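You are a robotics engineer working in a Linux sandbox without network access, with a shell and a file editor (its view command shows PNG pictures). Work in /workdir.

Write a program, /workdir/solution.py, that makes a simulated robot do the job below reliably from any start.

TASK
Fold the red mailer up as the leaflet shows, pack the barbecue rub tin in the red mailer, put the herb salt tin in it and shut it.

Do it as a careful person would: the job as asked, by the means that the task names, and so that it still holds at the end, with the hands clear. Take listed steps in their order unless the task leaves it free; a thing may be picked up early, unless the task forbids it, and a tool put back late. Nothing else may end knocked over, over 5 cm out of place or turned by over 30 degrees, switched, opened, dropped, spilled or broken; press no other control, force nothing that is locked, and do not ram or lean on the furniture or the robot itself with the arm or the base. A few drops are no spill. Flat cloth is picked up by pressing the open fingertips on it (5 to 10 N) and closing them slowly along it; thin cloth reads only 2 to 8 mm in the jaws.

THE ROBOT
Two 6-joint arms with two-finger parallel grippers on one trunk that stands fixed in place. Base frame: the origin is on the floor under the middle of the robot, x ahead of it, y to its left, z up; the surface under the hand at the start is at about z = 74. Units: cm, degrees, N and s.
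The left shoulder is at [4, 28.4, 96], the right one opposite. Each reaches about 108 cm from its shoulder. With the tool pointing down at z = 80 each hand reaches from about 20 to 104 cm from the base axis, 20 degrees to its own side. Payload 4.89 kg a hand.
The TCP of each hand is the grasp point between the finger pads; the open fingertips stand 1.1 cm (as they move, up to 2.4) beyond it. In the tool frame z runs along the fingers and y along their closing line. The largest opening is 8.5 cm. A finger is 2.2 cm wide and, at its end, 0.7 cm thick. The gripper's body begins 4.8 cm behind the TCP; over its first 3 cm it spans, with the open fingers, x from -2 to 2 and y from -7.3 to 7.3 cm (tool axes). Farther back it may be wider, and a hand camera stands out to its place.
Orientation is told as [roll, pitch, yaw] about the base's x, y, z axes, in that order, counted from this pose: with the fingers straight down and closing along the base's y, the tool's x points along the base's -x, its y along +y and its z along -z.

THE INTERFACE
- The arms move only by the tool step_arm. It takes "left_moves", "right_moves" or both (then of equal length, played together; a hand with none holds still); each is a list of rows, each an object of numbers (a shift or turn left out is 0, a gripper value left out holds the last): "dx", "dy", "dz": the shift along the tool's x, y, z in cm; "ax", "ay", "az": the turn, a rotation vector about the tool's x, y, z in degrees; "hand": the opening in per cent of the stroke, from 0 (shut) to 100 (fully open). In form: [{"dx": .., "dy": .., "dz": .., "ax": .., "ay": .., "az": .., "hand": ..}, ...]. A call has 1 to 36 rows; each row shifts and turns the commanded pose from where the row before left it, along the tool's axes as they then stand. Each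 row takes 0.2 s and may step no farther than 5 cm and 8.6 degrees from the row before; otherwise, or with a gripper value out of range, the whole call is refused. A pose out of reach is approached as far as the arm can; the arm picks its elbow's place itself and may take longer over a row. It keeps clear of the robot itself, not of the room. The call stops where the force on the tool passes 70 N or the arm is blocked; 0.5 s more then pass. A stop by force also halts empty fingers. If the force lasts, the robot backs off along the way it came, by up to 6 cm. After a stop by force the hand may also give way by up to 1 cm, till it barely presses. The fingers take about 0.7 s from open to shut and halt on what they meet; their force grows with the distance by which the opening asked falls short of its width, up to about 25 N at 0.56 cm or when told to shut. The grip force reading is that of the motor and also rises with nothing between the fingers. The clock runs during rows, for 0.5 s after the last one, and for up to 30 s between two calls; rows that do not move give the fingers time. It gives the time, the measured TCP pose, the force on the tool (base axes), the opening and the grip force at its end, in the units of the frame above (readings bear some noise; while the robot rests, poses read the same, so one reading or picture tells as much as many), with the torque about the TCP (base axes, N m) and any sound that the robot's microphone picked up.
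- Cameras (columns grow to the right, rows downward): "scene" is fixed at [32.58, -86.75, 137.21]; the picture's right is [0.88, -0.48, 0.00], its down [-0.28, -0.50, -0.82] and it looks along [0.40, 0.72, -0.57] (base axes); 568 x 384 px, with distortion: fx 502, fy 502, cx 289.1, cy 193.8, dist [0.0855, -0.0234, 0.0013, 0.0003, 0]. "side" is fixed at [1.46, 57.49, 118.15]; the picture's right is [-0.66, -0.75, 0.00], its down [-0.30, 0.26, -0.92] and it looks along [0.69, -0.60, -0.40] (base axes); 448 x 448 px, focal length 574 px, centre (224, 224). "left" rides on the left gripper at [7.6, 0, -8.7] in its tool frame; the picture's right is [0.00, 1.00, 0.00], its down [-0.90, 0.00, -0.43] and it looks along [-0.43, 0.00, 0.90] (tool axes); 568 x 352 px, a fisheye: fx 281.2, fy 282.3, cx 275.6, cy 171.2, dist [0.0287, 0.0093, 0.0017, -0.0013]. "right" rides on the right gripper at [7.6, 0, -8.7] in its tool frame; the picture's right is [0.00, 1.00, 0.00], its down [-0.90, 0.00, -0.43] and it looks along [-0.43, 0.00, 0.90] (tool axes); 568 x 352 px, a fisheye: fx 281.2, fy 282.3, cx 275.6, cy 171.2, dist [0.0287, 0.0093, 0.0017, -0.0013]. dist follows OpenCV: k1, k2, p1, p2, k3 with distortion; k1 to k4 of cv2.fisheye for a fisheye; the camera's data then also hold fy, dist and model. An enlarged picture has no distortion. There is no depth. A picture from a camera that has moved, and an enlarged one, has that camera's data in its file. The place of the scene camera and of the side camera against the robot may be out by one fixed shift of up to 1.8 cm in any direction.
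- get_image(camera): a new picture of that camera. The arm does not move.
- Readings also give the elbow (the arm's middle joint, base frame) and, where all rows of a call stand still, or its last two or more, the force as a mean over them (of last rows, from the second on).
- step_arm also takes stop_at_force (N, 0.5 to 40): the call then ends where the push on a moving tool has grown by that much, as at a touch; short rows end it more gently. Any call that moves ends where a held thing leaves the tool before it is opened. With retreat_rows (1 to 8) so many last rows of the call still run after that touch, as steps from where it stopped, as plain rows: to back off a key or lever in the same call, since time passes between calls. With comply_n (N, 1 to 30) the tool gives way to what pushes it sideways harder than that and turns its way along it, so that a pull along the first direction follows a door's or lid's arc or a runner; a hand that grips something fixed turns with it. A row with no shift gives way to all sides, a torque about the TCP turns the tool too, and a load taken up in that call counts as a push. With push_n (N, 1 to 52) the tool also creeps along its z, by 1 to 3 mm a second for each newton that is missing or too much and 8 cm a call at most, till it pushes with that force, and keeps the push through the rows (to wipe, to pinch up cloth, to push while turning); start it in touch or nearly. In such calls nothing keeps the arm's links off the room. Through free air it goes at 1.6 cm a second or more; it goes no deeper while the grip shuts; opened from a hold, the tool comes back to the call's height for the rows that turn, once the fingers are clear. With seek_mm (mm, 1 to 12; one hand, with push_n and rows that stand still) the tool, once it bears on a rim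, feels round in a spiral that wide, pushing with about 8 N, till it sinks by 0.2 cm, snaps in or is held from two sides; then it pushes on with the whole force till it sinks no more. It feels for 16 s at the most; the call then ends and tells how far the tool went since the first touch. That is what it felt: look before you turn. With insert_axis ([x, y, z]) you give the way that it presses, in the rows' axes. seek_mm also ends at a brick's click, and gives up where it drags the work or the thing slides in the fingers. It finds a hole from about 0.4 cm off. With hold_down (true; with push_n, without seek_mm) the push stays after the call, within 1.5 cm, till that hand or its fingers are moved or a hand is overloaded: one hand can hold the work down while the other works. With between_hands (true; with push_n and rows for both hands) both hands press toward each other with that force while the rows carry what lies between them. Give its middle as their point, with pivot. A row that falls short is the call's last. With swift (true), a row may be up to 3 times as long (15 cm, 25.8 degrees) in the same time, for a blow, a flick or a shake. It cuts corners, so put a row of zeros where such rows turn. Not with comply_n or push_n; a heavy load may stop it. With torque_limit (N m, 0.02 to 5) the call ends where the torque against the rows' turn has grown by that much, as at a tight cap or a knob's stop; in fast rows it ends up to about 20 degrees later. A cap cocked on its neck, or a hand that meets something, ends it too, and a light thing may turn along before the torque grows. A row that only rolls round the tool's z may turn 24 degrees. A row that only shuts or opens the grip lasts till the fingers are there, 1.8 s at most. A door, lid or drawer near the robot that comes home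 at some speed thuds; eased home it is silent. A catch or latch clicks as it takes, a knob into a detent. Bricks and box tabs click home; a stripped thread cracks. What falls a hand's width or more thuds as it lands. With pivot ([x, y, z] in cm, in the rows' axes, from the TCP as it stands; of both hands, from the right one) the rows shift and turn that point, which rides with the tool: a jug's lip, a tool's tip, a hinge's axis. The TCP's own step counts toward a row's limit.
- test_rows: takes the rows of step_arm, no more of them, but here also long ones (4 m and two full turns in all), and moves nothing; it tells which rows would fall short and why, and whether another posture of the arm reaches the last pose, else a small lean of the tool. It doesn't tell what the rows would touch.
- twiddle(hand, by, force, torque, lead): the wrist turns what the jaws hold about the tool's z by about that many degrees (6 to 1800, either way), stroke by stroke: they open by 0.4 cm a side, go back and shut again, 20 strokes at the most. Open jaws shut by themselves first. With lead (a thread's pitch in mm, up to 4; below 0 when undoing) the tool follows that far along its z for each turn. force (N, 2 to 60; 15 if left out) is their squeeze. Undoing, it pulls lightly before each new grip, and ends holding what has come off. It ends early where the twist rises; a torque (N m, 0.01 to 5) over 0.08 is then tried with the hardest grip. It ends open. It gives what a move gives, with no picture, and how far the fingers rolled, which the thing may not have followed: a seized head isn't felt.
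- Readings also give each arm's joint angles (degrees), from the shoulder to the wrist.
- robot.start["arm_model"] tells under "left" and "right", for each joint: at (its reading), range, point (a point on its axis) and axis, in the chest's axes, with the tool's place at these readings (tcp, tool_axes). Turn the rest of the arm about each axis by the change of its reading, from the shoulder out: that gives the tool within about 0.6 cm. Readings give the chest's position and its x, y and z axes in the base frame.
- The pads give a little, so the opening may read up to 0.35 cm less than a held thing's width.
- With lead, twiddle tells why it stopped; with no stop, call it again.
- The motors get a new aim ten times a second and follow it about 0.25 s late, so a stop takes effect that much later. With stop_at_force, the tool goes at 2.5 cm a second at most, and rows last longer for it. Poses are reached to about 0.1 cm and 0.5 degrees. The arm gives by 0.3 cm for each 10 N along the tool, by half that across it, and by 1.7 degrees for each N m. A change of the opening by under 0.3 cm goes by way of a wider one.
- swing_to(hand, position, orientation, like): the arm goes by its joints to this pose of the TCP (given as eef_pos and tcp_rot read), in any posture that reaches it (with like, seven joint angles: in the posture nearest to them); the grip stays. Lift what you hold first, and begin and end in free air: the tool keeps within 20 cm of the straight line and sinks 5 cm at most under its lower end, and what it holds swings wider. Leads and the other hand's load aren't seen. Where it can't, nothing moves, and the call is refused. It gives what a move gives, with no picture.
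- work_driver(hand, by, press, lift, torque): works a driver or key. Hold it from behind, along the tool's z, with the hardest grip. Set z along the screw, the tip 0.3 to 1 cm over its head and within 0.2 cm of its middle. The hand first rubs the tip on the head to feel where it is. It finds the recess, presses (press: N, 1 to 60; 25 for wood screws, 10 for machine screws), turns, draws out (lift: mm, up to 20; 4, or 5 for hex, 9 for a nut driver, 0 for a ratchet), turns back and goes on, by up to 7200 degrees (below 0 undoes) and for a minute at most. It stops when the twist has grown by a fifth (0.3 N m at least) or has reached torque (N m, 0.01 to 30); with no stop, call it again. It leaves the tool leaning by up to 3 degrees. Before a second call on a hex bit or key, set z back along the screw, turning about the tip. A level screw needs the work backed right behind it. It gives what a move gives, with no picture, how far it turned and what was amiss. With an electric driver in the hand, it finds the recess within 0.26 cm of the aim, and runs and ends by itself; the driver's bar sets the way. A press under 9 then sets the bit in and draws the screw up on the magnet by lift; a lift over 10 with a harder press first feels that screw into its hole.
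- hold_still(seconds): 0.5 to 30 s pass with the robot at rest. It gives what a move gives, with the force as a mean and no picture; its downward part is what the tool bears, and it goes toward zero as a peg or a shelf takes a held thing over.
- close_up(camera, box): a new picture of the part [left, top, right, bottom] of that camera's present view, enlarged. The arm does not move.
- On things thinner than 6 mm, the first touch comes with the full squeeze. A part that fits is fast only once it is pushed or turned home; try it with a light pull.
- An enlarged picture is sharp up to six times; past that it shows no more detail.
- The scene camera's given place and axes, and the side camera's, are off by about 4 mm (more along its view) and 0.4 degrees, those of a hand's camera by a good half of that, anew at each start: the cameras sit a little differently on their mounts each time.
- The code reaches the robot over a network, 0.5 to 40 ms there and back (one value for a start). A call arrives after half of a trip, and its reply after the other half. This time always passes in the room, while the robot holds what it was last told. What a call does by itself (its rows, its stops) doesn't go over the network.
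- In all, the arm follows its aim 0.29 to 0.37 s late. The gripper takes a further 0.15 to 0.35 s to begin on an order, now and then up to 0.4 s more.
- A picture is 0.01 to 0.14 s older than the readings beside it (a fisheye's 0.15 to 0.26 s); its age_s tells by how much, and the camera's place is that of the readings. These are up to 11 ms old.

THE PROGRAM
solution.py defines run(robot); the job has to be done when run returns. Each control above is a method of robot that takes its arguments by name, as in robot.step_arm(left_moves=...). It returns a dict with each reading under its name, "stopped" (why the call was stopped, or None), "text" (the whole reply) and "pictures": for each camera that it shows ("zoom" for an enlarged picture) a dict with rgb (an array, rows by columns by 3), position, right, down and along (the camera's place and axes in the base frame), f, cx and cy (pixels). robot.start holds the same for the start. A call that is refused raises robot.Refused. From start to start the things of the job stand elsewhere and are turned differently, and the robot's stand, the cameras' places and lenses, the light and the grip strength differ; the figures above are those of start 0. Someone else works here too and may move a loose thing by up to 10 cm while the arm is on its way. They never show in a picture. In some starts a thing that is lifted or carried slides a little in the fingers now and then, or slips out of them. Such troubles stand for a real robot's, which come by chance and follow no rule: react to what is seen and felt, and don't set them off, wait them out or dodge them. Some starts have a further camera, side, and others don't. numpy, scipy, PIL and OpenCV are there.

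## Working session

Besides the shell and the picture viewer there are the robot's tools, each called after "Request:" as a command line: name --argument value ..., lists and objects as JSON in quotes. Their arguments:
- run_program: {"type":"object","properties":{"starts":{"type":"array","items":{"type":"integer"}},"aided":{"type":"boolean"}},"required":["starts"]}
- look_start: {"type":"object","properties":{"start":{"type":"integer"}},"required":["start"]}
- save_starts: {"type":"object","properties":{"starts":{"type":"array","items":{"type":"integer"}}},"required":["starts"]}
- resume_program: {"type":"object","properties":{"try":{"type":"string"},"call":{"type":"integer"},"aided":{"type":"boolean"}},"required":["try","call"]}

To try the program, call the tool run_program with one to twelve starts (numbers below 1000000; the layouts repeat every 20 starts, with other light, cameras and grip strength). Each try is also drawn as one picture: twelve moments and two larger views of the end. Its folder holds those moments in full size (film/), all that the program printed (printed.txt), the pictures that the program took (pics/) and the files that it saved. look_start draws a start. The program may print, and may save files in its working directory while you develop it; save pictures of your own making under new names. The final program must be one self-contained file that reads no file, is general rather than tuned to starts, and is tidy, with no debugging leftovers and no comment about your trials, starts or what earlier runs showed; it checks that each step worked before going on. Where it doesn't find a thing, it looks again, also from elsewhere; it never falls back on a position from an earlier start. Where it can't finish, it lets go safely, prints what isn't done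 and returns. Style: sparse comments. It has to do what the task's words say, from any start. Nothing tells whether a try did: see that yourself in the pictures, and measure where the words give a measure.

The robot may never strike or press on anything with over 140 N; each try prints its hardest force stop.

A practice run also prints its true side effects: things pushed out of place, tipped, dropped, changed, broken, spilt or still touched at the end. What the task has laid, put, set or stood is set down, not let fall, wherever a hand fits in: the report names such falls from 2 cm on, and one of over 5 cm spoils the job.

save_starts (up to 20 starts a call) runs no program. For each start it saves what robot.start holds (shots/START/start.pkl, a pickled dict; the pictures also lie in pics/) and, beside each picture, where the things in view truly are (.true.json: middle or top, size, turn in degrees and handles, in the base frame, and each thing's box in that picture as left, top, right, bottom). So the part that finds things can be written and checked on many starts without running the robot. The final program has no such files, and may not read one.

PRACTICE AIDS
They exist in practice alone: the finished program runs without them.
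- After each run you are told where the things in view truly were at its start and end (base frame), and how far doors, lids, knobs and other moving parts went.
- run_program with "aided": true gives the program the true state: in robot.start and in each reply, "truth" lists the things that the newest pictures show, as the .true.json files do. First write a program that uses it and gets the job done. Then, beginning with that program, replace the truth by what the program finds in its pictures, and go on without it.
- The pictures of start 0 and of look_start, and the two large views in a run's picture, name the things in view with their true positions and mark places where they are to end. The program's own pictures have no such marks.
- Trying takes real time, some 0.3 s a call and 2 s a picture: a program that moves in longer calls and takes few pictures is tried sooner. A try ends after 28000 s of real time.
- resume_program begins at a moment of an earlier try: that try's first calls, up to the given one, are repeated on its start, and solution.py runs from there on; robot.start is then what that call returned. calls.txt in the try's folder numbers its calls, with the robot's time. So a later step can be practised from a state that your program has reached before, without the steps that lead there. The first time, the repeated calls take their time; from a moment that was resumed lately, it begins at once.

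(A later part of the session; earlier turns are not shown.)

View /workdir/runs/044_start12019/film.png

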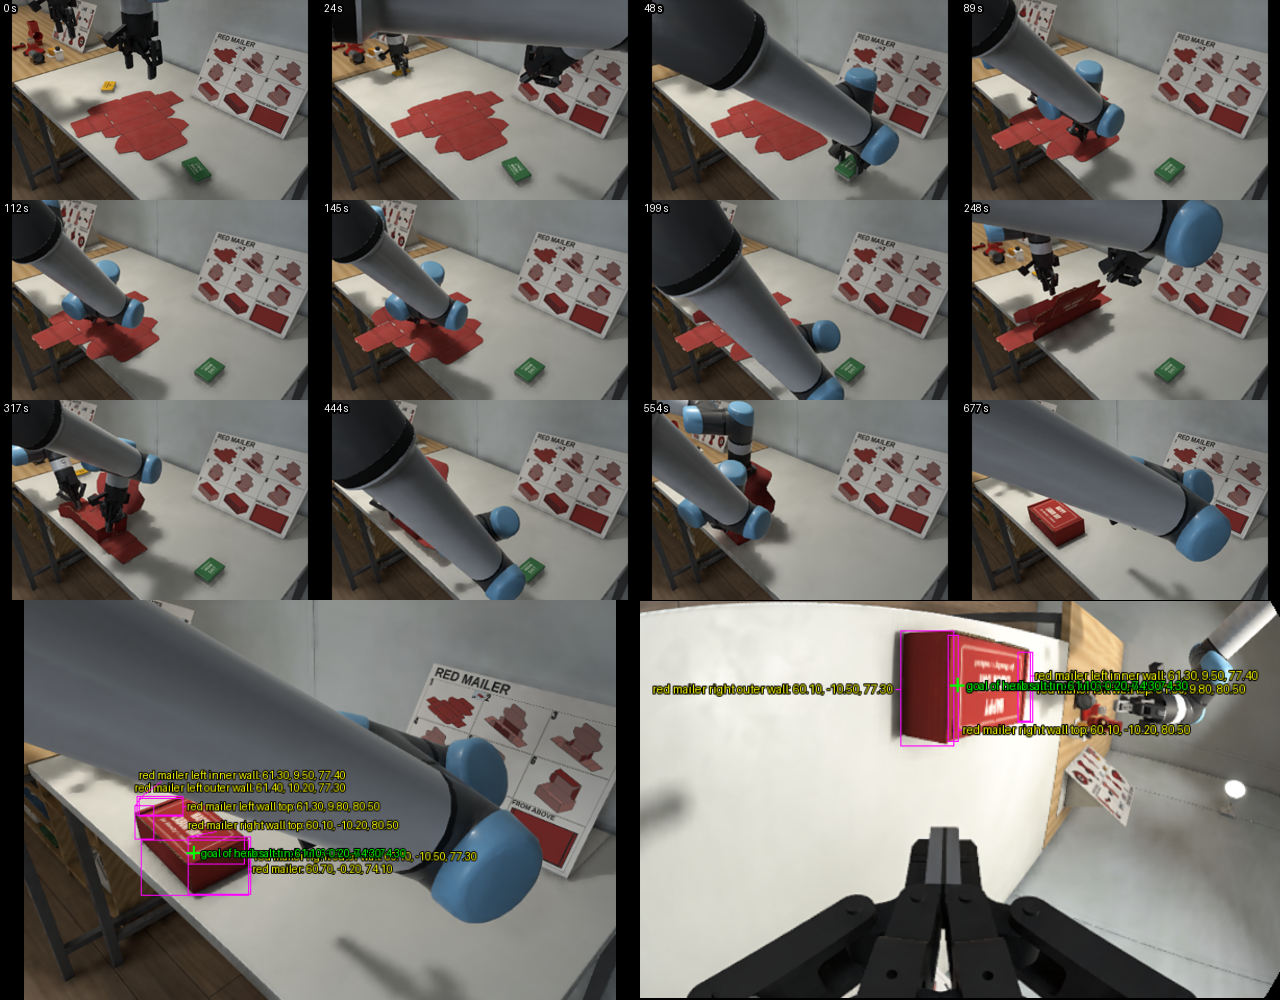

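View /workdir/runs/044_start9013/film.png

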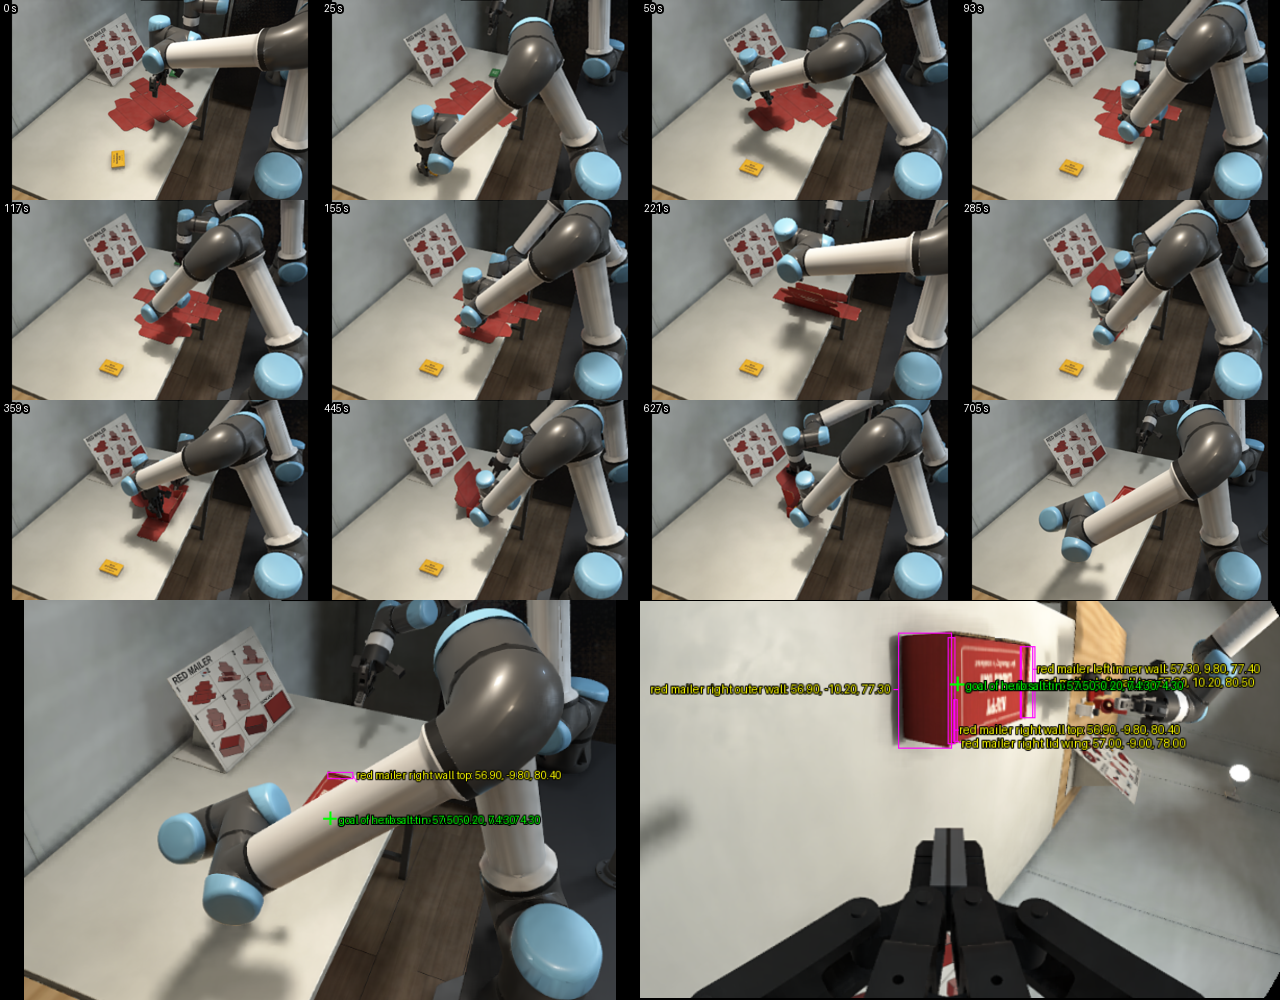

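```bash
cd /workdir; cat dev/dbg.py; cat dev/mk.sh; cat dev/final.sh; ls runs/044_start12019/pics | head -20; for d in runs/044_*; do echo "$d $(awk '{printf "%s", ($4=="step_arm")?"s":(($4=="get_image")?"I":"H")}' $d/calls.txt)"; done
```

```text
import pickle, sys, time
from PIL import Image
np.set_printoptions(precision=2, suppress=True, linewidth=200)
LOG = []
def say(*a):
    if not LOG: LOG.append(open('log.txt', 'w'))
    print(*a, file=LOG[0], flush=True)
TN = {'front': 'front wall', 'back': 'back wall', 'lid': 'lid', 'tuck': 'tuck flap'}
for _s, _w in ((-1, 'left'), (1, 'right')):
    for _k, _n in (('front ear', 'front ear'), ('back ear', 'back ear'), ('wing', 'lid wing'), ('outer', 'outer wall'), ('top', 'wall top'), ('inner', 'inner wall')):
        TN[_k, _s] = _w + ' ' + _n
def short(k):
    return k[0] if isinstance(k, str) else 'LR'[k[1] > 0] + ''.join(w[0] for w in k[0].split())
class Spy:
    fine = 1
    def __init__(s, robot):
        s.r = robot; s.T = {}; s.start = robot.start; s.Refused = robot.Refused; s.n = 0; s.last = robot.start; s.old = {}; s.note(robot.start, '')
    def note(s, r, k):
        for t in r.get('truth') or []: s.T[t['name'].replace('red mailer ', '')] = t
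        if k in ('step_arm', 'hold_still'):
            s.last = r
            f = sys._getframe(2); names = []
            while f and len(names) < 2:
                if f.f_code.co_name not in ('go', 'push', 'wait', 'f'): names.append(f'{f.f_code.co_name}:{f.f_lineno}')
                f = f.f_back
            new = {k: round(s.T[n]['now'], 1) for k, n in TN.items() if n in s.T}
            m = s.T.get('red mailer')
            pose = (*m['centre'][:2], m['yaw']) if m else ''
            ch = ' '.join(f'{short(k)}={v}' for k, v in new.items() if abs(s.old.get(k, 0) - v) > s.fine)
            s.old.update({k: v for k, v in new.items() if abs(s.old.get(k, 0) - v) > s.fine})
            say(f" {s.n} {r['t']:.0f}s", '<'.join(names), pose if pose != s.old.get('pose') else '', ch,
                *[f"{h[0]}{r[h + '_grip_width']:.2f}" + (str(np.round(r[h + '_wrist_force']).astype(int)) if np.linalg.norm(r[h + '_wrist_force']) > 3 else '') for h in HANDS])
            s.old['pose'] = pose
            if r.get('stopped') and 'as was asked' not in r['stopped']: say('  !', s.n, r['stopped'][:120])
            for w in ('heard', 'short by'):
                i = r.get('text', '').find(w)
                if i >= 0: say('  *', s.n, r['text'][max(0, i - 200 * (w != 'heard')):i + 40].replace('\n', ' '))
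        return r
    def __getattr__(s, k):
        def f(**kw):
            s.n += 1
            return s.note(getattr(s.r, k)(**kw), k)
        return f
    def box(s):
        m = s.T.get('red mailer')
        if m: return Mailer(m['centre'], m['yaw'], {k: s.T.get(TN.get(k), {}).get('now', 0) for k in PANELS})
_fit, _misfit = fit, misfit
class Dev(Job):
    seen = []
    def dump(self, b): return b and dict(c=b.c, yaw=b.yaw, angle=dict(b.angle))
    def view(self, h):
        v = super().view(h); self.seen = self.seen[-1:] + [v]
        p = {k: x for k, x in v.picture.items() if k != 'rgb'}; n = self.robot.n
        Image.fromarray(np.asarray(v.picture['rgb'])).save(f'v{n:03d}.png')
        pickle.dump(dict(p=p, h=h, by=sys._getframe(1).f_code.co_name, truth=self.dump(self.robot.box()), est=self.dump(self.box), T=dict(self.robot.T)), open(f'v{n:03d}.pkl', 'wb'))
        return v
    def report(self, tag, views):
        b, t = self.box, self.robot.box()
        line = ' '.join(f'{short(k)}={v:.0f}' + (f'({t.angle[k]:.0f})' if t else '') for k, v in b.angle.items() if abs(v) > 1.5 or t and abs(t.angle[k]) > 1.5)
        say(f'# {self.robot.n} {tag} mis %.3f' % misfit(views, b), b.c[:2], '%.1f' % wrap(b.yaw), *(('err', (b.c - t.c)[:2], '%.1f' % wrap(b.yaw - t.yaw)) if t else ()), line)
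        pickle.dump(dict(box=self.dump(b), mount=self.mount, table=self.table, latched=self.latched, tins={k: (p.c, p.yaw) for k, p in self.tins.items()}), open(f's{self.robot.n:03d}.state', 'wb'))
    def survey(self):
        super().survey(); say('# table', self.table, self.mount); self.report('survey', self.seen)
    def look(self, before, parts):
        t0 = time.process_time()
        try: super().look(before, parts)
        finally: self.report('look %.1fs' % (time.process_time() - t0), self.seen)
    def has_moved(self, h):
        b = self.box; r = super().has_moved(h); v = self.seen[-1]
        q, sc = fit([v], b, (), 2, .12)
        say(f'# {self.robot.n} moved? {r} %.2f %.3f' % (np.linalg.norm(q.c - b.c), (sc - v.score(b.polygons())) / (1 + v.red.sum())))
        return r
    def pry(self, h, name, *a):
        try: super().pry(h, name, *a)
        finally: self.report('pry', self.seen[-1:])
    def find(self, name, views=()):
        super().find(name, views); p, t = self.tins[name], self.robot.T.get(name)
        say(f'# {self.robot.n} tin', name[:4], p.c[:2], '%.0f' % p.yaw, *(('err', p.c[:2] - t['centre'][:2], '%.0f' % (wrap(2 * (p.yaw - t['yaw'])) / 2)) if t else ()))
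    def achieve(self, what, action, *a, **k):
        def act():
            say('## ' + what)
            try: action()
            except Exception as e:
                say('## FAILED', repr(e)[:150]); raise
        super().achieve(what, act, *a, **k)
cd /workdir; cat dev/m0.py dev/v.py dev/j.py dev/dbg.py dev/run.py > solution.py; python3 -c "import solution"; python3 -m pyflakes solution.py 2>/dev/null; date
cd /workdir
{ cat <<'H'
"""Folds the red mailer as its leaflet shows, packs the two tins and shuts the lid.

The hand cameras' pictures are matched with a hinged model of the blank, and each step is repeated until a new look
shows it done. Card springs back, so every crease is bent well past square and held there for a moment.
On the mailer, u runs along the length and v toward the lid; a panel's angle is 0 when flat and 90 when folded.
"""
H
cat dev/m0.py dev/v.py dev/j.py; printf '\n\ndef run(robot):\n    Job(robot).work()\n'; } > solution.py
python3 -c "import solution"; wc -l solution.py
000_left.json
000_left.png
000_right.json
000_right.png
000_scene.json
000_scene.png
000_side.json
000_side.png
002_left.json
002_left.png
003_right.json
003_right.png
004_left.json
004_left.png
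005_right.json
005_right.png
008_left.json
008_left.png
009_right.json
009_right.png
runs/044_start10016 sIIIIsIIsIsIsssssssIsIIsIsIsssssssIsIIsIssssIIsIssssssssIssHssIIsIssssssssIsIssssssHsssssssHsssIIsIssssssIIsIssssssHssssssHssssIIsIssssssHssssssHssssIIsIsssssssssssssssssssssssIIsIsssssssssssssssssssssssIIsIsIssssIssssssssIsIIsIsIssssIssssIsIIsIssssssHssssssIIsIssssssHssssssIIsIsssHssssIIsIsssssHsHsII
runs/044_start1002 sIIIIsIIsIsIsssssssIsIIsIsIsssssssIsIIsIssssIIsIssssIIsIssssssssIssHssIIsIssssssssIsIssssssHsssssssHsssIIsIssssssIIsIssssssHssssssHssssIIsIssssssHssssssHssssIIsIsssssssssssssssssssssssssssIIsIsssssssssssssssssssssssIIsIsIssssIssssssssIsIIsIsIssssIssssIsIIsIssssssHssssssIIsIssssssHssssssIIsIsssHssssIIsIsssssHsHsII
runs/044_start11018 sIIIIsIIsIsIsssssssIsIIsIssssIIsIssssIIsIssssssssIsssssIssHssIIsIssssssssIsIssssssHsssssssHsssIIsIssssssIIsIssssssHssssssHssssIIsIssssssHssssssHssssIIsIsssssssssssssssssssssssIIsIsssssssssssssssssssssssIIsIsIssssIssssssssIsIIsIsIsIsIssssIssssIsIIsIssssssHssssssIIsIssssssHssssssIIsIsssHssssIIsIsssssHsHsII
runs/044_start12019 sIIIIsIIsIsIsssssssIsIIsIsIsIsIsssssssIsIIsIssssIIsIssssIIsIssssssssIsssssIsssssssIIsIsssssHssIIsIssssssssIsIssssssHsssssssHsssIIsIssssssIIsIssssssHssssssHssssIIsIssssssHssssssHssssIIsIsssssssssssssssssssssssIIsIsssssssssssssssssssssssIIsIsIssssIssssssssIsIIsIsIssssIssssIsIIsIssssssHssssssIIsIssssssHssssssIIsIsssHssssIIsIsssssHsHsII
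runs/044_start2003 sIIIIsIIsIsIsIsIsssssssIsIIsIsIsssssssIsIIsIssssIIsIssssIIsIssssssssIsssssIssHssIIsIssssssssIsIssssssHsssssssHsssIIsIssssssIIsIssssssHssssssHssssIIsIssssssHssssssHssssIIsIsssssssssssssssssssssssIIsIsssssssssssssssssssssssIIsIsIssssIssssssssIsIIsIsIssssIssssIsIIsIssssssHssssssIIsIssssssHssssssIIsIsssHssssIIsIssssssHsHsII
runs/044_start3004 sIIIIsIIsIsIsssssssIsIIsIsIsssssssIsIIsIssssIIsIssssIIsIssssssssIssHssIIsIssssssssIsIssssssHsssssssHsssIIsIssssssIIsIssssssHssssssHssssIIsIssssssHssssssHssssIIsIsssssssssssssssssssssssIIsIsssssssssssssssssssssssIIsIsIsssssssIIsIIsIsIssssIssssssssIsIIsIsIssssIssssIsIIsIssssssHssssssIIsIssssssHssssssIIsIsssHssssIIsIsssssHsHsII
runs/044_start4005 sIIIIsIIsIsIsssssssIsIIsIsIsssssssIsIIsIssssIIsIssssssssIssHssIIsIssssssssIsssssIsIssssssHsssssssHsssIIsIssssssIIsIssssssHssssssHssssIIsIssssssHssssssHssssIIsIsssssssssssssssssssssssIIsIsssssssssssssssssssssssIIsIsIssssIssssssssIsIIsIsIssssIssssIsIIsIssssssHssssssIIsIssssssHssssssIIsIsssHssssIIsIssssssHsHsII
runs/044_start5007 sIIIIsIIsIsIsssssssIsIIsIsIsssssssIsIIsIssssIIsIssssIIsIssssssssIssHssIIsIssssssssIsssssIsIssssssHsssssssHsssIIsIssssssIIsIssssssHssssssHssssIIsIssssssHssssssHssssIIsIsssssssssssssssssssssssIIsIsssssssssssssssssssssssIIsIsIssssIssssssssIsIIsIsIssssIssssIsIIsIssssssHssssssIIsIssssssHssssssIIsIsssHssssIIsIssssssHsHsII
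runs/044_start6009 sIIIIsIIsIsIsssssssIsIIsIsIsssssssIsIIsIssssIIsIssssIIsIssssIIsIssssssssIsssssIssHssIIsIssssssssIsIssssssHsssssssHsssIIsIssssssIIsIssssssHssssssHssssIIsIssssssHssssssHssssIIsIsssssssssssssssssssssssIIsIsssssssssssssssssssssssIIsIsIssssIssssssssIsIIsIsIssssIssssIsIIsIssssssHssssssIIsIssssssHssssssIIsIsssHssssIIsIssssssHsHsII
runs/044_start7010 sIIIIsIIsIsIsssssssIsIIsIssssIIsIssssIIsIssssssssIssHssIIsIssssssssIsssssIsIssssssHsssssssHsssIIsIssssssIIsIssssssHssssssHssssIIsIssssssHssssssHssssIIsIsssssssssssssssssssssssIIsIsssssssssssssssssssssssIIsIsIssssIssssssssIsIIsIsIssssIssssIsIIsIssssssHssssssIIsIssssssHssssssIIsIsssHssssIIsIsssssHsHsII
runs/044_start8012 sIIIIsIIsIsIsssssssIsIIsIssssIIsIssssssssIsssssIssHssIIsIssssssssIsIssssssHsssssssHsssIIsIssssssIIsIssssssHssssssHssssIIsIssssssHssssssHssssIIsIsssssssssssssssssssssssIIsIsssssssssssssssssssssssIIsIsIssssIssssssssIsIIsIsIssssIssssIsIIsIssssssHssssssIIsIssssssHssssssIIsIsssHssssIIsIssssssHsHsII
runs/044_start9013 sIIIIsIIsIsIsssssssIsIIsIsIsssssssIsIIsIssssIIsIssssIIsIssssssssIssHssIIsIssssssssIsssssIsIssssssHsssssssHsssIIsIssssssIIsIssssssHssssssHssssIIsIssssssHssssssHssssIIsIsssssssssssssssssssssssIIsIsssssssssssssssssssssssIIsIsIsssssssssIIsIIsIsIssssIssssssssIsIIsIsIsssssssIIsIIsIsIsIsIssssIssssIsIIsIssssssHssssssIIsIssssssHssssssIIsIsssHssssIIsIsssssHsHsII
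```

```bash
cd /workdir; sed -n 58,96p runs/044_start12019/calls.txt | tr '\n' ';'; echo; echo; sed -n 203,232p runs/044_start3004/calls.txt | tr '\n' ';'; echo; echo; sed -n 208,275p runs/044_start9013/calls.txt | tr '\n' ';'
```

```text
58 94.1 s get_image;59 99.5 s step_arm;60 99.5 s get_image;61 100.6 s step_arm;62 101.8 s step_arm;63 103.3 s step_arm;64 104.6 s step_arm;65 105.6 s step_arm;66 107.1 s step_arm;67 109.9 s step_arm;68 111.7 s step_arm;69 111.8 s get_image;70 113.6 s step_arm;71 114.7 s step_arm;72 116.1 s step_arm;73 118.7 s step_arm;74 121.2 s step_arm;75 121.2 s get_image;76 123.3 s step_arm;77 126.2 s step_arm;78 127.7 s step_arm;79 128.8 s step_arm;80 130.4 s step_arm;81 131.5 s step_arm;82 137.0 s step_arm;83 137.1 s get_image;84 137.2 s get_image;85 143.1 s step_arm;86 143.1 s get_image;87 144.1 s step_arm;88 145.2 s step_arm;89 146.7 s step_arm;90 148.6 s step_arm;91 152.8 s step_arm;92 161.3 s hold_still;93 163.7 s step_arm;94 169.6 s step_arm;95 169.7 s get_image;96 169.8 s get_image;

203 440.8 s step_arm;204 442.2 s step_arm;205 443.9 s step_arm;206 444.7 s step_arm;207 446.4 s step_arm;208 447.2 s step_arm;209 448.9 s step_arm;210 450.1 s step_arm;211 454.5 s step_arm;212 454.6 s get_image;213 454.7 s get_image;214 459.0 s step_arm;215 459.1 s get_image;216 460.6 s step_arm;217 460.7 s get_image;218 461.6 s step_arm;219 463.3 s step_arm;220 465.3 s step_arm;221 468.8 s step_arm;222 470.4 s step_arm;223 471.5 s step_arm;224 474.5 s step_arm;225 474.6 s get_image;226 474.7 s get_image;227 477.2 s step_arm;228 477.3 s get_image;229 477.4 s get_image;230 480.6 s step_arm;231 480.6 s get_image;232 482.2 s step_arm;

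208 439.7 s step_arm;209 442.2 s step_arm;210 443.5 s step_arm;211 445.1 s step_arm;212 446.0 s step_arm;213 447.6 s step_arm;214 448.5 s step_arm;215 450.3 s step_arm;216 451.6 s step_arm;217 456.0 s step_arm;218 456.1 s get_image;219 456.2 s get_image;220 460.4 s step_arm;221 460.4 s get_image;222 462.0 s step_arm;223 462.0 s get_image;224 463.0 s step_arm;225 464.6 s step_arm;226 466.7 s step_arm;227 469.6 s step_arm;228 470.4 s step_arm;229 472.9 s step_arm;230 474.7 s step_arm;231 476.0 s step_arm;232 479.0 s step_arm;233 479.1 s get_image;234 479.2 s get_image;235 481.8 s step_arm;236 481.8 s get_image;237 481.9 s get_image;238 485.1 s step_arm;239 485.1 s get_image;240 486.7 s step_arm;241 486.7 s get_image;242 487.7 s step_arm;243 489.4 s step_arm;244 491.4 s step_arm;245 493.2 s step_arm;246 493.3 s get_image;247 496.9 s step_arm;248 499.1 s step_arm;249 500.8 s step_arm;250 502.9 s step_arm;251 503.9 s step_arm;252 506.8 s step_arm;253 507.6 s step_arm;254 509.3 s step_arm;255 509.3 s get_image;256 512.1 s step_arm;257 512.1 s get_image;258 512.2 s get_image;259 516.1 s step_arm;260 516.1 s get_image;261 517.7 s step_arm;262 517.7 s get_image;263 518.7 s step_arm;264 520.3 s step_arm;265 522.2 s step_arm;266 525.1 s step_arm;267 526.8 s step_arm;268 527.8 s step_arm;269 530.7 s step_arm;270 530.7 s get_image;271 530.8 s get_image;272 533.4 s step_arm;273 533.4 s get_image;274 533.5 s get_image;275 537.2 s step_arm;# notes (dev only)
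```

```bash
cd /workdir
cat > solution.py <<'E'
def run(robot):
    print(robot.start['stopped'])
    print(robot.start['text'][:1500])
E
```

```text
(no output)
```

Request:
resume_program --try "044_start12019" --call 77

```text
start 12019: the program ran to its end; ended at 127 s after 0 calls; force stops 0; side effects: gift is still touched; gift front is still touched; picture: runs/045_start12019/film.png
truly, at the start (base frame, cm): red mailer middle [76.3, -1.4, 74.1], turned 168.0 degrees; barbecue rub tin middle [80.9, 21.3, 74.9], turned 43.0 degrees; red mailer inside top [76.2, -1.8, 74.3], turned 168.0 degrees; herb salt tin middle [69.8, -41.1, 74.9], turned 72.0 degrees; red mailer tuck flap middle [70.9, -26.6, 74.1], turned to -0.0 degrees (shut 90.0, open 0.0); red mailer right lid wing middle [61.4, -16.1, 74.1], turned to 0.0 degrees (shut 90.0, open 0.0); red mailer right front ear middle [65.9, 9.7, 74.1], turned to -0.0 degrees (shut 90.0, open 0.0); red mailer lid middle [72.6, -18.5, 74.1], turned to -0.0 degrees (shut 90.0, open 0.0); red mailer right wall top middle [59.7, 2.2, 74.1], turned to 0.0 degrees (shut 90.0, open 0.0); red mailer right outer wall middle [63.1, 1.4, 74.1], turned to -0.0 degrees (shut 90.0, open 0.0); red mailer right back ear middle [62.3, -7.3, 74.1], turned to 0.0 degrees (shut 90.0, open 0.0); red mailer right inner wall middle [56.3, 2.9, 74.1], turned to 0.0 degrees (shut 90.0, open 0.0); red mailer back wall middle [74.5, -10.0, 74.1], turned to -0.0 degrees (shut 90.0, open 0.0); red mailer front wall middle [78.1, 7.2, 74.1], turned to 0.0 degrees (shut 90.0, open 0.0); red mailer left lid wing middle [83.9, -20.9, 74.1], turned to 0.0 degrees (shut 90.0, open 0.0); red mailer left back ear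 middle [86.7, -12.5, 74.1], turned to 0.0 degrees (shut 90.0, open 0.0)
truly, at the end (base frame, cm): red mailer middle [64.5, 5.8, 74.1], turned 180.0 degrees; barbecue rub tin middle [79.5, 44.1, 74.9], turned 0.0 degrees; red mailer inside top [64.5, 5.4, 74.3], turned 180.0 degrees; herb salt tin middle [72.6, -44.1, 74.9], turned 0.0 degrees; red mailer front wall middle [64.5, 8.9, 75.9], turned to 145.5 degrees (shut 90.0, open 0.0); red mailer back wall middle [64.5, -3.0, 74.2], turned to 0.1 degrees (shut 90.0, open 0.0); red mailer right front ear middle [52.2, 9.5, 76.6], turned to -21.1 degrees (shut 90.0, open 0.0); red mailer right back ear middle [52.0, -2.8, 74.2], turned to 0.1 degrees (shut 90.0, open 0.0); red mailer right outer wall middle [51.0, 5.8, 74.2], turned to 0.1 degrees (shut 90.0, open 0.0); red mailer lid middle [64.4, -11.7, 74.2], turned to -0.0 degrees (shut 90.0, open 0.0); red mailer right wall top middle [47.5, 5.8, 74.2], turned to -0.0 degrees (shut 90.0, open 0.0); red mailer left front ear middle [76.8, 9.4, 76.6], turned to -21.1 degrees (shut 90.0, open 0.0); red mailer right lid wing middle [52.9, -11.7, 74.2], turned to 0.1 degrees (shut 90.0, open 0.0); red mailer left back ear middle [77.0, -2.9, 74.2], turned to 0.1 degrees (shut 90.0, open 0.0); red mailer left outer wall middle [78.0, 5.8, 74.2], turned to 0.1 degrees (shut 90.0, open 0.0); red mailer right inner wall middle [44.1, 5.8, 74.2], turned to -0.0 degrees (shut 90.0, open 0.0)
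truly, parts that move: red mailer tuck flap turns from 90 (shut) to 0 (open) degrees: -0 at the start, -0 to 0.2 on the way, 0.2 at the end; red mailer right lid wing turns from 90 (shut) to 0 (open) degrees: 0 at the start, 0 to 0.1 on the way, 0.1 at the end; red mailer right front ear turns from 90 (shut) to 0 (open) degrees: -0 at the start, -21.1 to -0 on the way, -21.1 at the end; red mailer lid turns from 90 (shut) to 0 (open) degrees: -0 at the start, -0 to -0 on the way, -0 at the end; red mailer right wall top turns from 90 (shut) to 0 (open) degrees: 0 at the start, 0 to 0 on the way, -0 at the end; red mailer right outer wall turns from 90 (shut) to 0 (open) degrees: -0 at the start, -0 to 0.1 on the way, 0.1 at the end; red mailer right back ear turns from 90 (shut) to 0 (open) degrees: 0 at the start, 0 to 0.1 on the way, 0.1 at the end; red mailer right inner wall turns from 90 (shut) to 0 (open) degrees: 0 at the start, 0 to 0 on the way, -0 at the end
None
t: 127.4
left_eef_pos: [61.42, 8.8, 79.23]
left_tcp_rot: [0.2, -20.4, -90.8]
left_wrist_force: [-4.4, 10.8, 14.1]
left_wrist_torque: [-0.05, 0.09, -0.08]
left_grip_width: 0.0
left_gripper_force: 26.0
left_joint angles: [11.3, 34.4, 0.0, 105.4, 143.8, 70.0, -78.7]
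left_elbow: [29.48, 36.66, 130.93]
right_eef_pos: [61.48, 1.82, 76.85]
right_tcp_rot: [-0.5, -29.9, 89.4]
right_wrist_force: [-2.5, -8.2, 23.9]
right_still pressing with: 25
right_wrist_torque: [-0.16, 0.06, 0.04]
right_grip_width: 0.02
right_gripper_force: 26.6
right_joint angles: [17.7, 42.8, 0.0, 100.2, 153.7, 61.9, -68.8]
right_elbow: [33.55, -32.58, 127.14]
left joints allow a turn about the tool's z of: [90.0, -250.0]
chest position: [-0.08, -0.01, 95.98]
chest axes: [[1.0, -0.0001, 0.0009], [0.0001, 1.0, 0.0], [-0.0009, 0.0, 1.0]]
```

Request:
resume_program --try "044_start3004" --call 221

```text
start 3004: the program ran to its end; ended at 467 s after 0 calls; force stops 0; side effects: gift rub is still touched; picture: runs/046_start3004/film.png
truly, at the start (base frame, cm): red mailer middle [72.6, -1.7, 74.1], turned -47.0 degrees; barbecue rub tin middle [68.1, 34.1, 74.9], turned -90.0 degrees; red mailer inside top [72.9, -1.4, 74.3], turned -47.0 degrees; herb salt tin middle [72.5, -29.3, 74.9], turned -92.0 degrees; red mailer left inner wall middle [58.6, 13.2, 74.1], turned to 0.0 degrees (shut 90.0, open 0.0); red mailer right front ear middle [74.9, -16.8, 74.1], turned to -0.0 degrees (shut 90.0, open 0.0); red mailer left wall top middle [61.0, 10.7, 74.1], turned to 0.0 degrees (shut 90.0, open 0.0); red mailer left outer wall middle [63.4, 8.1, 74.1], turned to -0.0 degrees (shut 90.0, open 0.0); red mailer front wall middle [66.2, -7.7, 74.1], turned to 0.0 degrees (shut 90.0, open 0.0); red mailer left back ear middle [70.4, 13.3, 74.1], turned to 0.0 degrees (shut 90.0, open 0.0); red mailer left front ear middle [57.7, 1.5, 74.1], turned to -0.0 degrees (shut 90.0, open 0.0); red mailer right outer wall middle [81.9, -11.6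, 74.1], turned to -0.0 degrees (shut 90.0, open 0.0); red mailer right wall top middle [84.2, -14.1, 74.1], turned to 0.0 degrees (shut 90.0, open 0.0); red mailer right inner wall middle [86.6, -16.6, 74.1], turned to 0.0 degrees (shut 90.0, open 0.0); red mailer left lid wing middle [77.5, 18.7, 74.1], turned to 0.0 degrees (shut 90.0, open 0.0); red mailer back wall middle [79.0, 4.3, 74.1], turned to -0.0 degrees (shut 90.0, open 0.0)
truly, at the end (base frame, cm): red mailer middle [61.2, -0.9, 74.1], turned -90.0 degrees; barbecue rub tin middle [61.7, 23.2, 76.7], turned -180.0 degrees; red mailer inside top [61.6, -0.9, 74.3], turned -90.0 degrees; herb salt tin middle [72.5, -44.0, 74.9], turned 180.0 degrees; red mailer left outer wall middle [61.2, 9.5, 77.3], turned to 89.6 degrees (shut 90.0, open 0.0); red mailer left wall top middle [61.2, 9.1, 80.5], turned to 83.8 degrees (shut 90.0, open 0.0); red mailer left back ear middle [64.4, 9.1, 77.2], turned to 89.5 degrees (shut 90.0, open 0.0); red mailer left inner wall middle [61.2, 8.8, 77.4], turned to 95.5 degrees (shut 90.0, open 0.0); red mailer left front ear middle [57.9, 9.1, 77.2], turned to 89.5 degrees (shut 90.0, open 0.0); red mailer left lid wing middle [69.3, 10.7, 85.5], turned to 0.1 degrees (shut 90.0, open 0.0); red mailer back wall middle [66.9, -0.9, 77.3], turned to 88.7 degrees (shut 90.0, open 0.0); red mailer front wall middle [55.4, -0.9, 77.3], turned to 88.5 degrees (shut 90.0, open 0.0); red mailer right lid wing middle [69.3, -12.4, 85.5], turned to 0.3 degrees (shut 90.0, open 0.0); red mailer lid middle [69.3, -0.9, 85.4], turned to -23.6 degrees (shut 90.0, open 0.0); red mailer tuck flap middle [72.7, -0.9, 93.0], turned to 1.8 degrees (shut 90.0, open 0.0); red mailer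 right wall top middle [61.2, -10.9, 80.5], turned to 86.0 degrees (shut 90.0, open 0.0)
truly, parts that move: red mailer left inner wall turns from 90 (shut) to 0 (open) degrees: 0 at the start, -0.1 to 104 on the way, 95.5 at the end; red mailer right front ear turns from 90 (shut) to 0 (open) degrees: -0 at the start, -44.2 to 152.1 on the way, 89.5 at the end; red mailer left wall top turns from 90 (shut) to 0 (open) degrees: 0 at the start, -0.1 to 99.4 on the way, 83.8 at the end; red mailer left outer wall turns from 90 (shut) to 0 (open) degrees: -0 at the start, -0.1 to 90.4 on the way, 89.6 at the end; red mailer front wall turns from 90 (shut) to 0 (open) degrees: 0 at the start, 0 to 150.9 on the way, 88.5 at the end; red mailer left back ear turns from 90 (shut) to 0 (open) degrees: 0 at the start, -13.6 to 151 on the way, 89.5 at the end; red mailer left front ear turns from 90 (shut) to 0 (open) degrees: -0 at the start, -44.2 to 153.4 on the way, 89.5 at the end; red mailer right outer wall turns from 90 (shut) to 0 (open) degrees: -0 at the start, -0.1 to 90.4 on the way, 89.6 at the end
None
t: 466.8
left_eef_pos: [61.48, 23.23, 78.02]
left_tcp_rot: [-0.8, 0.3, 0.1]
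left_wrist_force: [-0.2, 0.8, -0.7]
left_wrist_torque: [0.02, 0.02, 0.0]
left_grip_width: 5.43
left_gripper_force: 38.4
left_joint angles: [5.1, 31.1, 0.0, 109.2, 140.0, 89.2, 5.2]
left_elbow: [27.89, 39.24, 132.58]
right_eef_pos: [64.19, -30.16, 104.15]
right_tcp_rot: [41.3, -0.2, 0.0]
right_wrist_force: [0.6, 0.0, 0.1]
right_wrist_torque: [0.0, -0.01, 0.01]
right_grip_width: 0.0
right_gripper_force: 31.3
right_joint angles: [-17.4, 13.4, 0.0, 95.2, 94.1, 50.9, -22.6]
right_elbow: [15.43, -44.54, 137.45]
left joints allow a turn about the tool's z of: [180.0, -170.0]
chest position: [-0.01, -0.01, 96.02]
chest axes: [[1.0, -0.0001, 0.0], [0.0001, 1.0, 0.0], [0.0, 0.0, 1.0]]
```

Request:
resume_program --try "044_start9013" --call 266

```text
start 9013: the program ran to its end; ended at 524 s after 0 calls; force stops 0; side effects: none; picture: runs/047_start9013/film.png
truly, at the start (base frame, cm): red mailer middle [62.6, -5.7, 74.1], turned -28.0 degrees; barbecue rub tin middle [62.9, 39.2, 74.9], turned -59.0 degrees; red mailer inside top [62.8, -5.4, 74.3], turned -28.0 degrees; herb salt tin middle [64.2, -31.7, 74.9], turned 95.0 degrees; red mailer front wall middle [58.4, -13.5, 74.1], turned to 0.0 degrees (shut 90.0, open 0.0); red mailer left lid wing middle [60.7, 15.1, 74.1], turned to 0.0 degrees (shut 90.0, open 0.0); red mailer left back ear middle [55.7, 7.8, 74.1], turned to 0.0 degrees (shut 90.0, open 0.0); red mailer left front ear middle [47.5, -7.5, 74.1], turned to -0.0 degrees (shut 90.0, open 0.0); red mailer right front ear middle [69.5, -19.3, 74.1], turned to -0.0 degrees (shut 90.0, open 0.0); red mailer left inner wall middle [44.6, 3.9, 74.1], turned to 0.0 degrees (shut 90.0, open 0.0); red mailer left wall top middle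 [47.6, 2.3, 74.1], turned to -0.0 degrees (shut 90.0, open 0.0); red mailer left outer wall middle [50.7, 0.6, 74.1], turned to -0.0 degrees (shut 90.0, open 0.0); red mailer lid middle [70.8, 9.6, 74.1], turned to -0.0 degrees (shut 90.0, open 0.0); red mailer back wall middle [66.8, 2.0, 74.1], turned to -0.0 degrees (shut 90.0, open 0.0); red mailer tuck flap middle [74.8, 16.9, 74.1], turned to -0.0 degrees (shut 90.0, open 0.0); red mailer right outer wall middle [74.5, -12.1, 74.1], turned to -0.0 degrees (shut 90.0, open 0.0)
truly, at the end (base frame, cm): red mailer middle [57.7, 0.1, 74.1], turned -91.0 degrees; barbecue rub tin middle [58.1, 5.5, 75.2], turned 1.0 degrees; red mailer inside top [58.1, 0.0, 74.3], turned -91.0 degrees; herb salt tin middle [57.6, -38.2, 74.9], turned 179.0 degrees; red mailer right outer wall middle [57.6, -10.3, 77.3], turned to 89.5 degrees (shut 90.0, open 0.0); red mailer right wall top middle [57.6, -10.0, 80.5], turned to 87.0 degrees (shut 90.0, open 0.0); red mailer right back ear middle [60.8, -10.0, 77.2], turned to 89.5 degrees (shut 90.0, open 0.0); red mailer right inner wall middle [57.6, -9.6, 77.4], turned to 92.3 degrees (shut 90.0, open 0.0); red mailer right front ear middle [54.3, -9.9, 77.3], turned to 89.5 degrees (shut 90.0, open 0.0); red mailer right lid wing middle [65.9, -11.6, 85.4], turned to 0.2 degrees (shut 90.0, open 0.0); red mailer left lid wing middle [66.2, 11.5, 85.4], turned to 0.2 degrees (shut 90.0, open 0.0); red mailer back wall middle [63.5, 0.0, 77.3], turned to 88.2 degrees (shut 90.0, open 0.0); red mailer front wall middle [51.9, 0.1, 77.3], turned to 87.8 degrees (shut 90.0, open 0.0); red mailer lid middle [66.0, -0.1, 85.4], turned to -24.6 degrees (shut 90.0, open 0.0); red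 mailer left wall top middle [57.8, 10.1, 80.5], turned to 86.9 degrees (shut 90.0, open 0.0); red mailer tuck flap middle [69.6, -0.1, 92.8], turned to 2.7 degrees (shut 90.0, open 0.0)
truly, parts that move: red mailer front wall turns from 90 (shut) to 0 (open) degrees: 0 at the start, 0 to 150 on the way, 87.8 at the end; red mailer left lid wing turns from 90 (shut) to 0 (open) degrees: 0 at the start, 0 to 0.3 on the way, 0.2 at the end; red mailer left back ear turns from 90 (shut) to 0 (open) degrees: 0 at the start, -13.7 to 151.8 on the way, 89.5 at the end; red mailer left front ear turns from 90 (shut) to 0 (open) degrees: -0 at the start, -40.6 to 151.8 on the way, 89.5 at the end; red mailer right front ear turns from 90 (shut) to 0 (open) degrees: -0 at the start, -40.6 to 153.1 on the way, 89.5 at the end; red mailer left inner wall turns from 90 (shut) to 0 (open) degrees: 0 at the start, 0 to 105.1 on the way, 92.5 at the end; red mailer left wall top turns from 90 (shut) to 0 (open) degrees: -0 at the start, -0 to 99.4 on the way, 86.9 at the end; red mailer left outer wall turns from 90 (shut) to 0 (open) degrees: -0 at the start, -0.1 to 90.4 on the way, 89.5 at the end
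stopped in row 12 (right hand): the held thing left the tool; the commanded pose is now the measured one
t: 523.6
left_eef_pos: [60.65, 29.55, 103.91]
left_tcp_rot: [-42.2, -0.4, 0.0]
left_wrist_force: [0.4, 0.3, -0.7]
left_wrist_torque: [-0.03, 0.03, 0.0]
left_grip_width: 0.01
left_gripper_force: 29.0
left_joint angles: [-18.1, 8.9, 0.0, 101.2, 94.7, 50.2, -23.9]
left_elbow: [12.24, 43.24, 138.12]
right_eef_pos: [57.69, -26.22, 77.96]
right_tcp_rot: [-0.9, -0.4, -0.7]
right_wrist_force: [0.6, 0.0, -0.2]
right_wrist_torque: [0.01, 0.02, -0.01]
right_grip_width: 0.0
right_gripper_force: 27.1
right_joint angles: [3.0, 27.0, 0.0, 117.1, 144.4, 90.9, 3.6]
right_elbow: [25.33, -40.27, 134.06]
right joints allow a turn about the tool's z of: [170.0, -170.0]
chest position: [0.02, 0.05, 96.01]
chest axes: [[1.0, 0.0003, 0.0001], [-0.0003, 1.0, -0.0004], [-0.0001, 0.0004, 1.0]]
stopped in row 12 (right hand): the held thing left the tool; the commanded pose is now the measured one
```

```bash
cd /workdir; cp dev/final_a.py solution.py; md5sum solution.py; python3 - <<'E'
from PIL import Image, ImageDraw
import glob
sel=[('12019',[69,75,83,84]),('3004',[217,225,226,231]),('9013',[223,233,234,239])]
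W,H=426,264
im=Image.new('RGB',(4*W,3*H))
for r,(s,ns) in enumerate(sel):
    for c,n in enumerate(ns):
        f=glob.glob(f'runs/044_start{s}/pics/{n:03d}_*.png')[0]
        p=Image.open(f).resize((W,H)); ImageDraw.Draw(p).text((4,4),f'{s} {f.split("/")[-1]}',fill=(255,255,0)); im.paste(p,(c*W,r*H))
im.save('/tmp/chk.png')
E
```

```text
ea630d77c6269d000b1163658be8dfca  solution.pyTraceback (most recent call last):
  File "<stdin>", line 8, in <module>
IndexError: list index out of range
```

View /tmp/chk.png

```text
The path /tmp/chk.png does not exist. Please provide a valid path.
```

```bash
cd /workdir; for s in 12019 3004 9013; do echo $s; ls runs/044_start$s/pics | grep png | tr '\n' ' '; echo; done
```

```text
12019
000_left.png 000_right.png 000_scene.png 000_side.png 002_left.png 003_right.png 004_left.png 005_right.png 008_left.png 009_right.png 012_left.png 014_left.png 024_left.png 027_left.png 028_right.png 030_right.png 033_right.png 035_right.png 037_right.png 048_right.png 050_left.png 051_right.png 054_left.png 061_left.png 062_right.png 065_left.png 072_left.png 073_right.png 076_right.png 087_left.png 094_left.png 104_left.png 105_right.png 107_right.png 118_left.png 119_right.png 122_left.png 132_right.png 134_left.png 157_left.png 158_right.png 161_left.png 169_left.png 170_right.png 172_left.png 194_left.png 195_right.png 197_right.png 219_left.png 220_right.png 222_right.png 248_left.png 249_right.png 251_left.png 277_left.png 278_right.png 280_left.png 282_left.png 287_right.png 297_left.png 299_left.png 300_right.png 302_right.png 304_right.png 310_left.png 315_right.png 317_left.png 318_right.png 320_right.png 335_left.png 336_right.png 338_left.png 353_left.png 354_right.png 357_left.png 366_left.png 367_right.png 369_left.png 380_left.png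 381_right.png 
3004
000_left.png 000_right.png 000_scene.png 000_side.png 002_left.png 003_right.png 004_left.png 005_right.png 008_left.png 009_right.png 012_left.png 014_left.png 024_left.png 027_left.png 028_right.png 031_right.png 033_right.png 043_right.png 046_left.png 047_right.png 050_left.png 057_left.png 058_right.png 061_left.png 068_left.png 069_right.png 072_left.png 083_right.png 091_left.png 092_right.png 094_right.png 105_left.png 107_right.png 130_left.png 131_right.png 134_right.png 142_left.png 143_right.png 145_left.png 168_left.png 169_right.png 171_right.png 193_left.png 194_right.png 196_right.png 222_left.png 223_right.png 225_left.png 251_left.png 252_right.png 254_left.png 256_left.png 265_left.png 266_right.png 268_left.png 269_right.png 271_left.png 273_left.png 278_right.png 288_left.png 290_left.png 291_right.png 293_right.png 295_right.png 301_left.png 306_right.png 308_left.png 309_right.png 311_right.png 326_left.png 327_right.png 329_left.png 344_left.png 345_right.png 348_left.png 357_left.png 358_right.png 360_left.png 371_left.png 372_right.png 
9013
000_left.png 000_right.png 000_scene.png 000_side.png 002_left.png 003_right.png 004_left.png 005_right.png 008_left.png 009_right.png 012_left.png 014_left.png 024_left.png 027_left.png 028_right.png 031_right.png 033_right.png 043_right.png 046_left.png 047_right.png 050_left.png 057_left.png 058_right.png 061_left.png 068_left.png 069_right.png 072_left.png 083_right.png 091_left.png 092_right.png 095_right.png 105_left.png 112_left.png 114_right.png 138_left.png 139_right.png 141_right.png 149_left.png 150_right.png 152_left.png 175_left.png 176_right.png 178_right.png 200_left.png 201_right.png 203_right.png 229_left.png 230_right.png 232_left.png 258_left.png 259_right.png 261_left.png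 263_left.png 274_left.png 275_right.png 277_left.png 278_right.png 280_left.png 282_left.png 287_right.png 297_left.png 299_left.png 300_right.png 302_right.png 304_right.png 313_left.png 314_right.png 316_left.png 317_right.png 319_right.png 321_right.png 323_right.png 325_right.png 330_left.png 336_right.png 338_left.png 339_right.png 341_right.png 356_left.png 357_right.png 359_left.png 374_left.png 375_right.png 377_left.png 387_left.png 388_right.png 390_left.png 401_left.png 402_right.png 
```

```bash
cd /workdir; python3 - <<'E'
from PIL import Image, ImageDraw
import glob
sel=[('12019',[87,94,104,105]),('3004',[256,265,266,271]),('9013',[263,274,275,280])]
W,H=426,264
im=Image.new('RGB',(4*W,3*H))
for r,(s,ns) in enumerate(sel):
    for c,n in enumerate(ns):
        f=glob.glob(f'runs/044_start{s}/pics/{n:03d}_*.png')[0]
        p=Image.open(f).resize((W,H)); ImageDraw.Draw(p).text((4,4),f'{s} {f.split("/")[-1]}',fill=(0,0,255)); im.paste(p,(c*W,r*H))
im.save('/tmp/chk.png')
E
```

```text
(no output)
```

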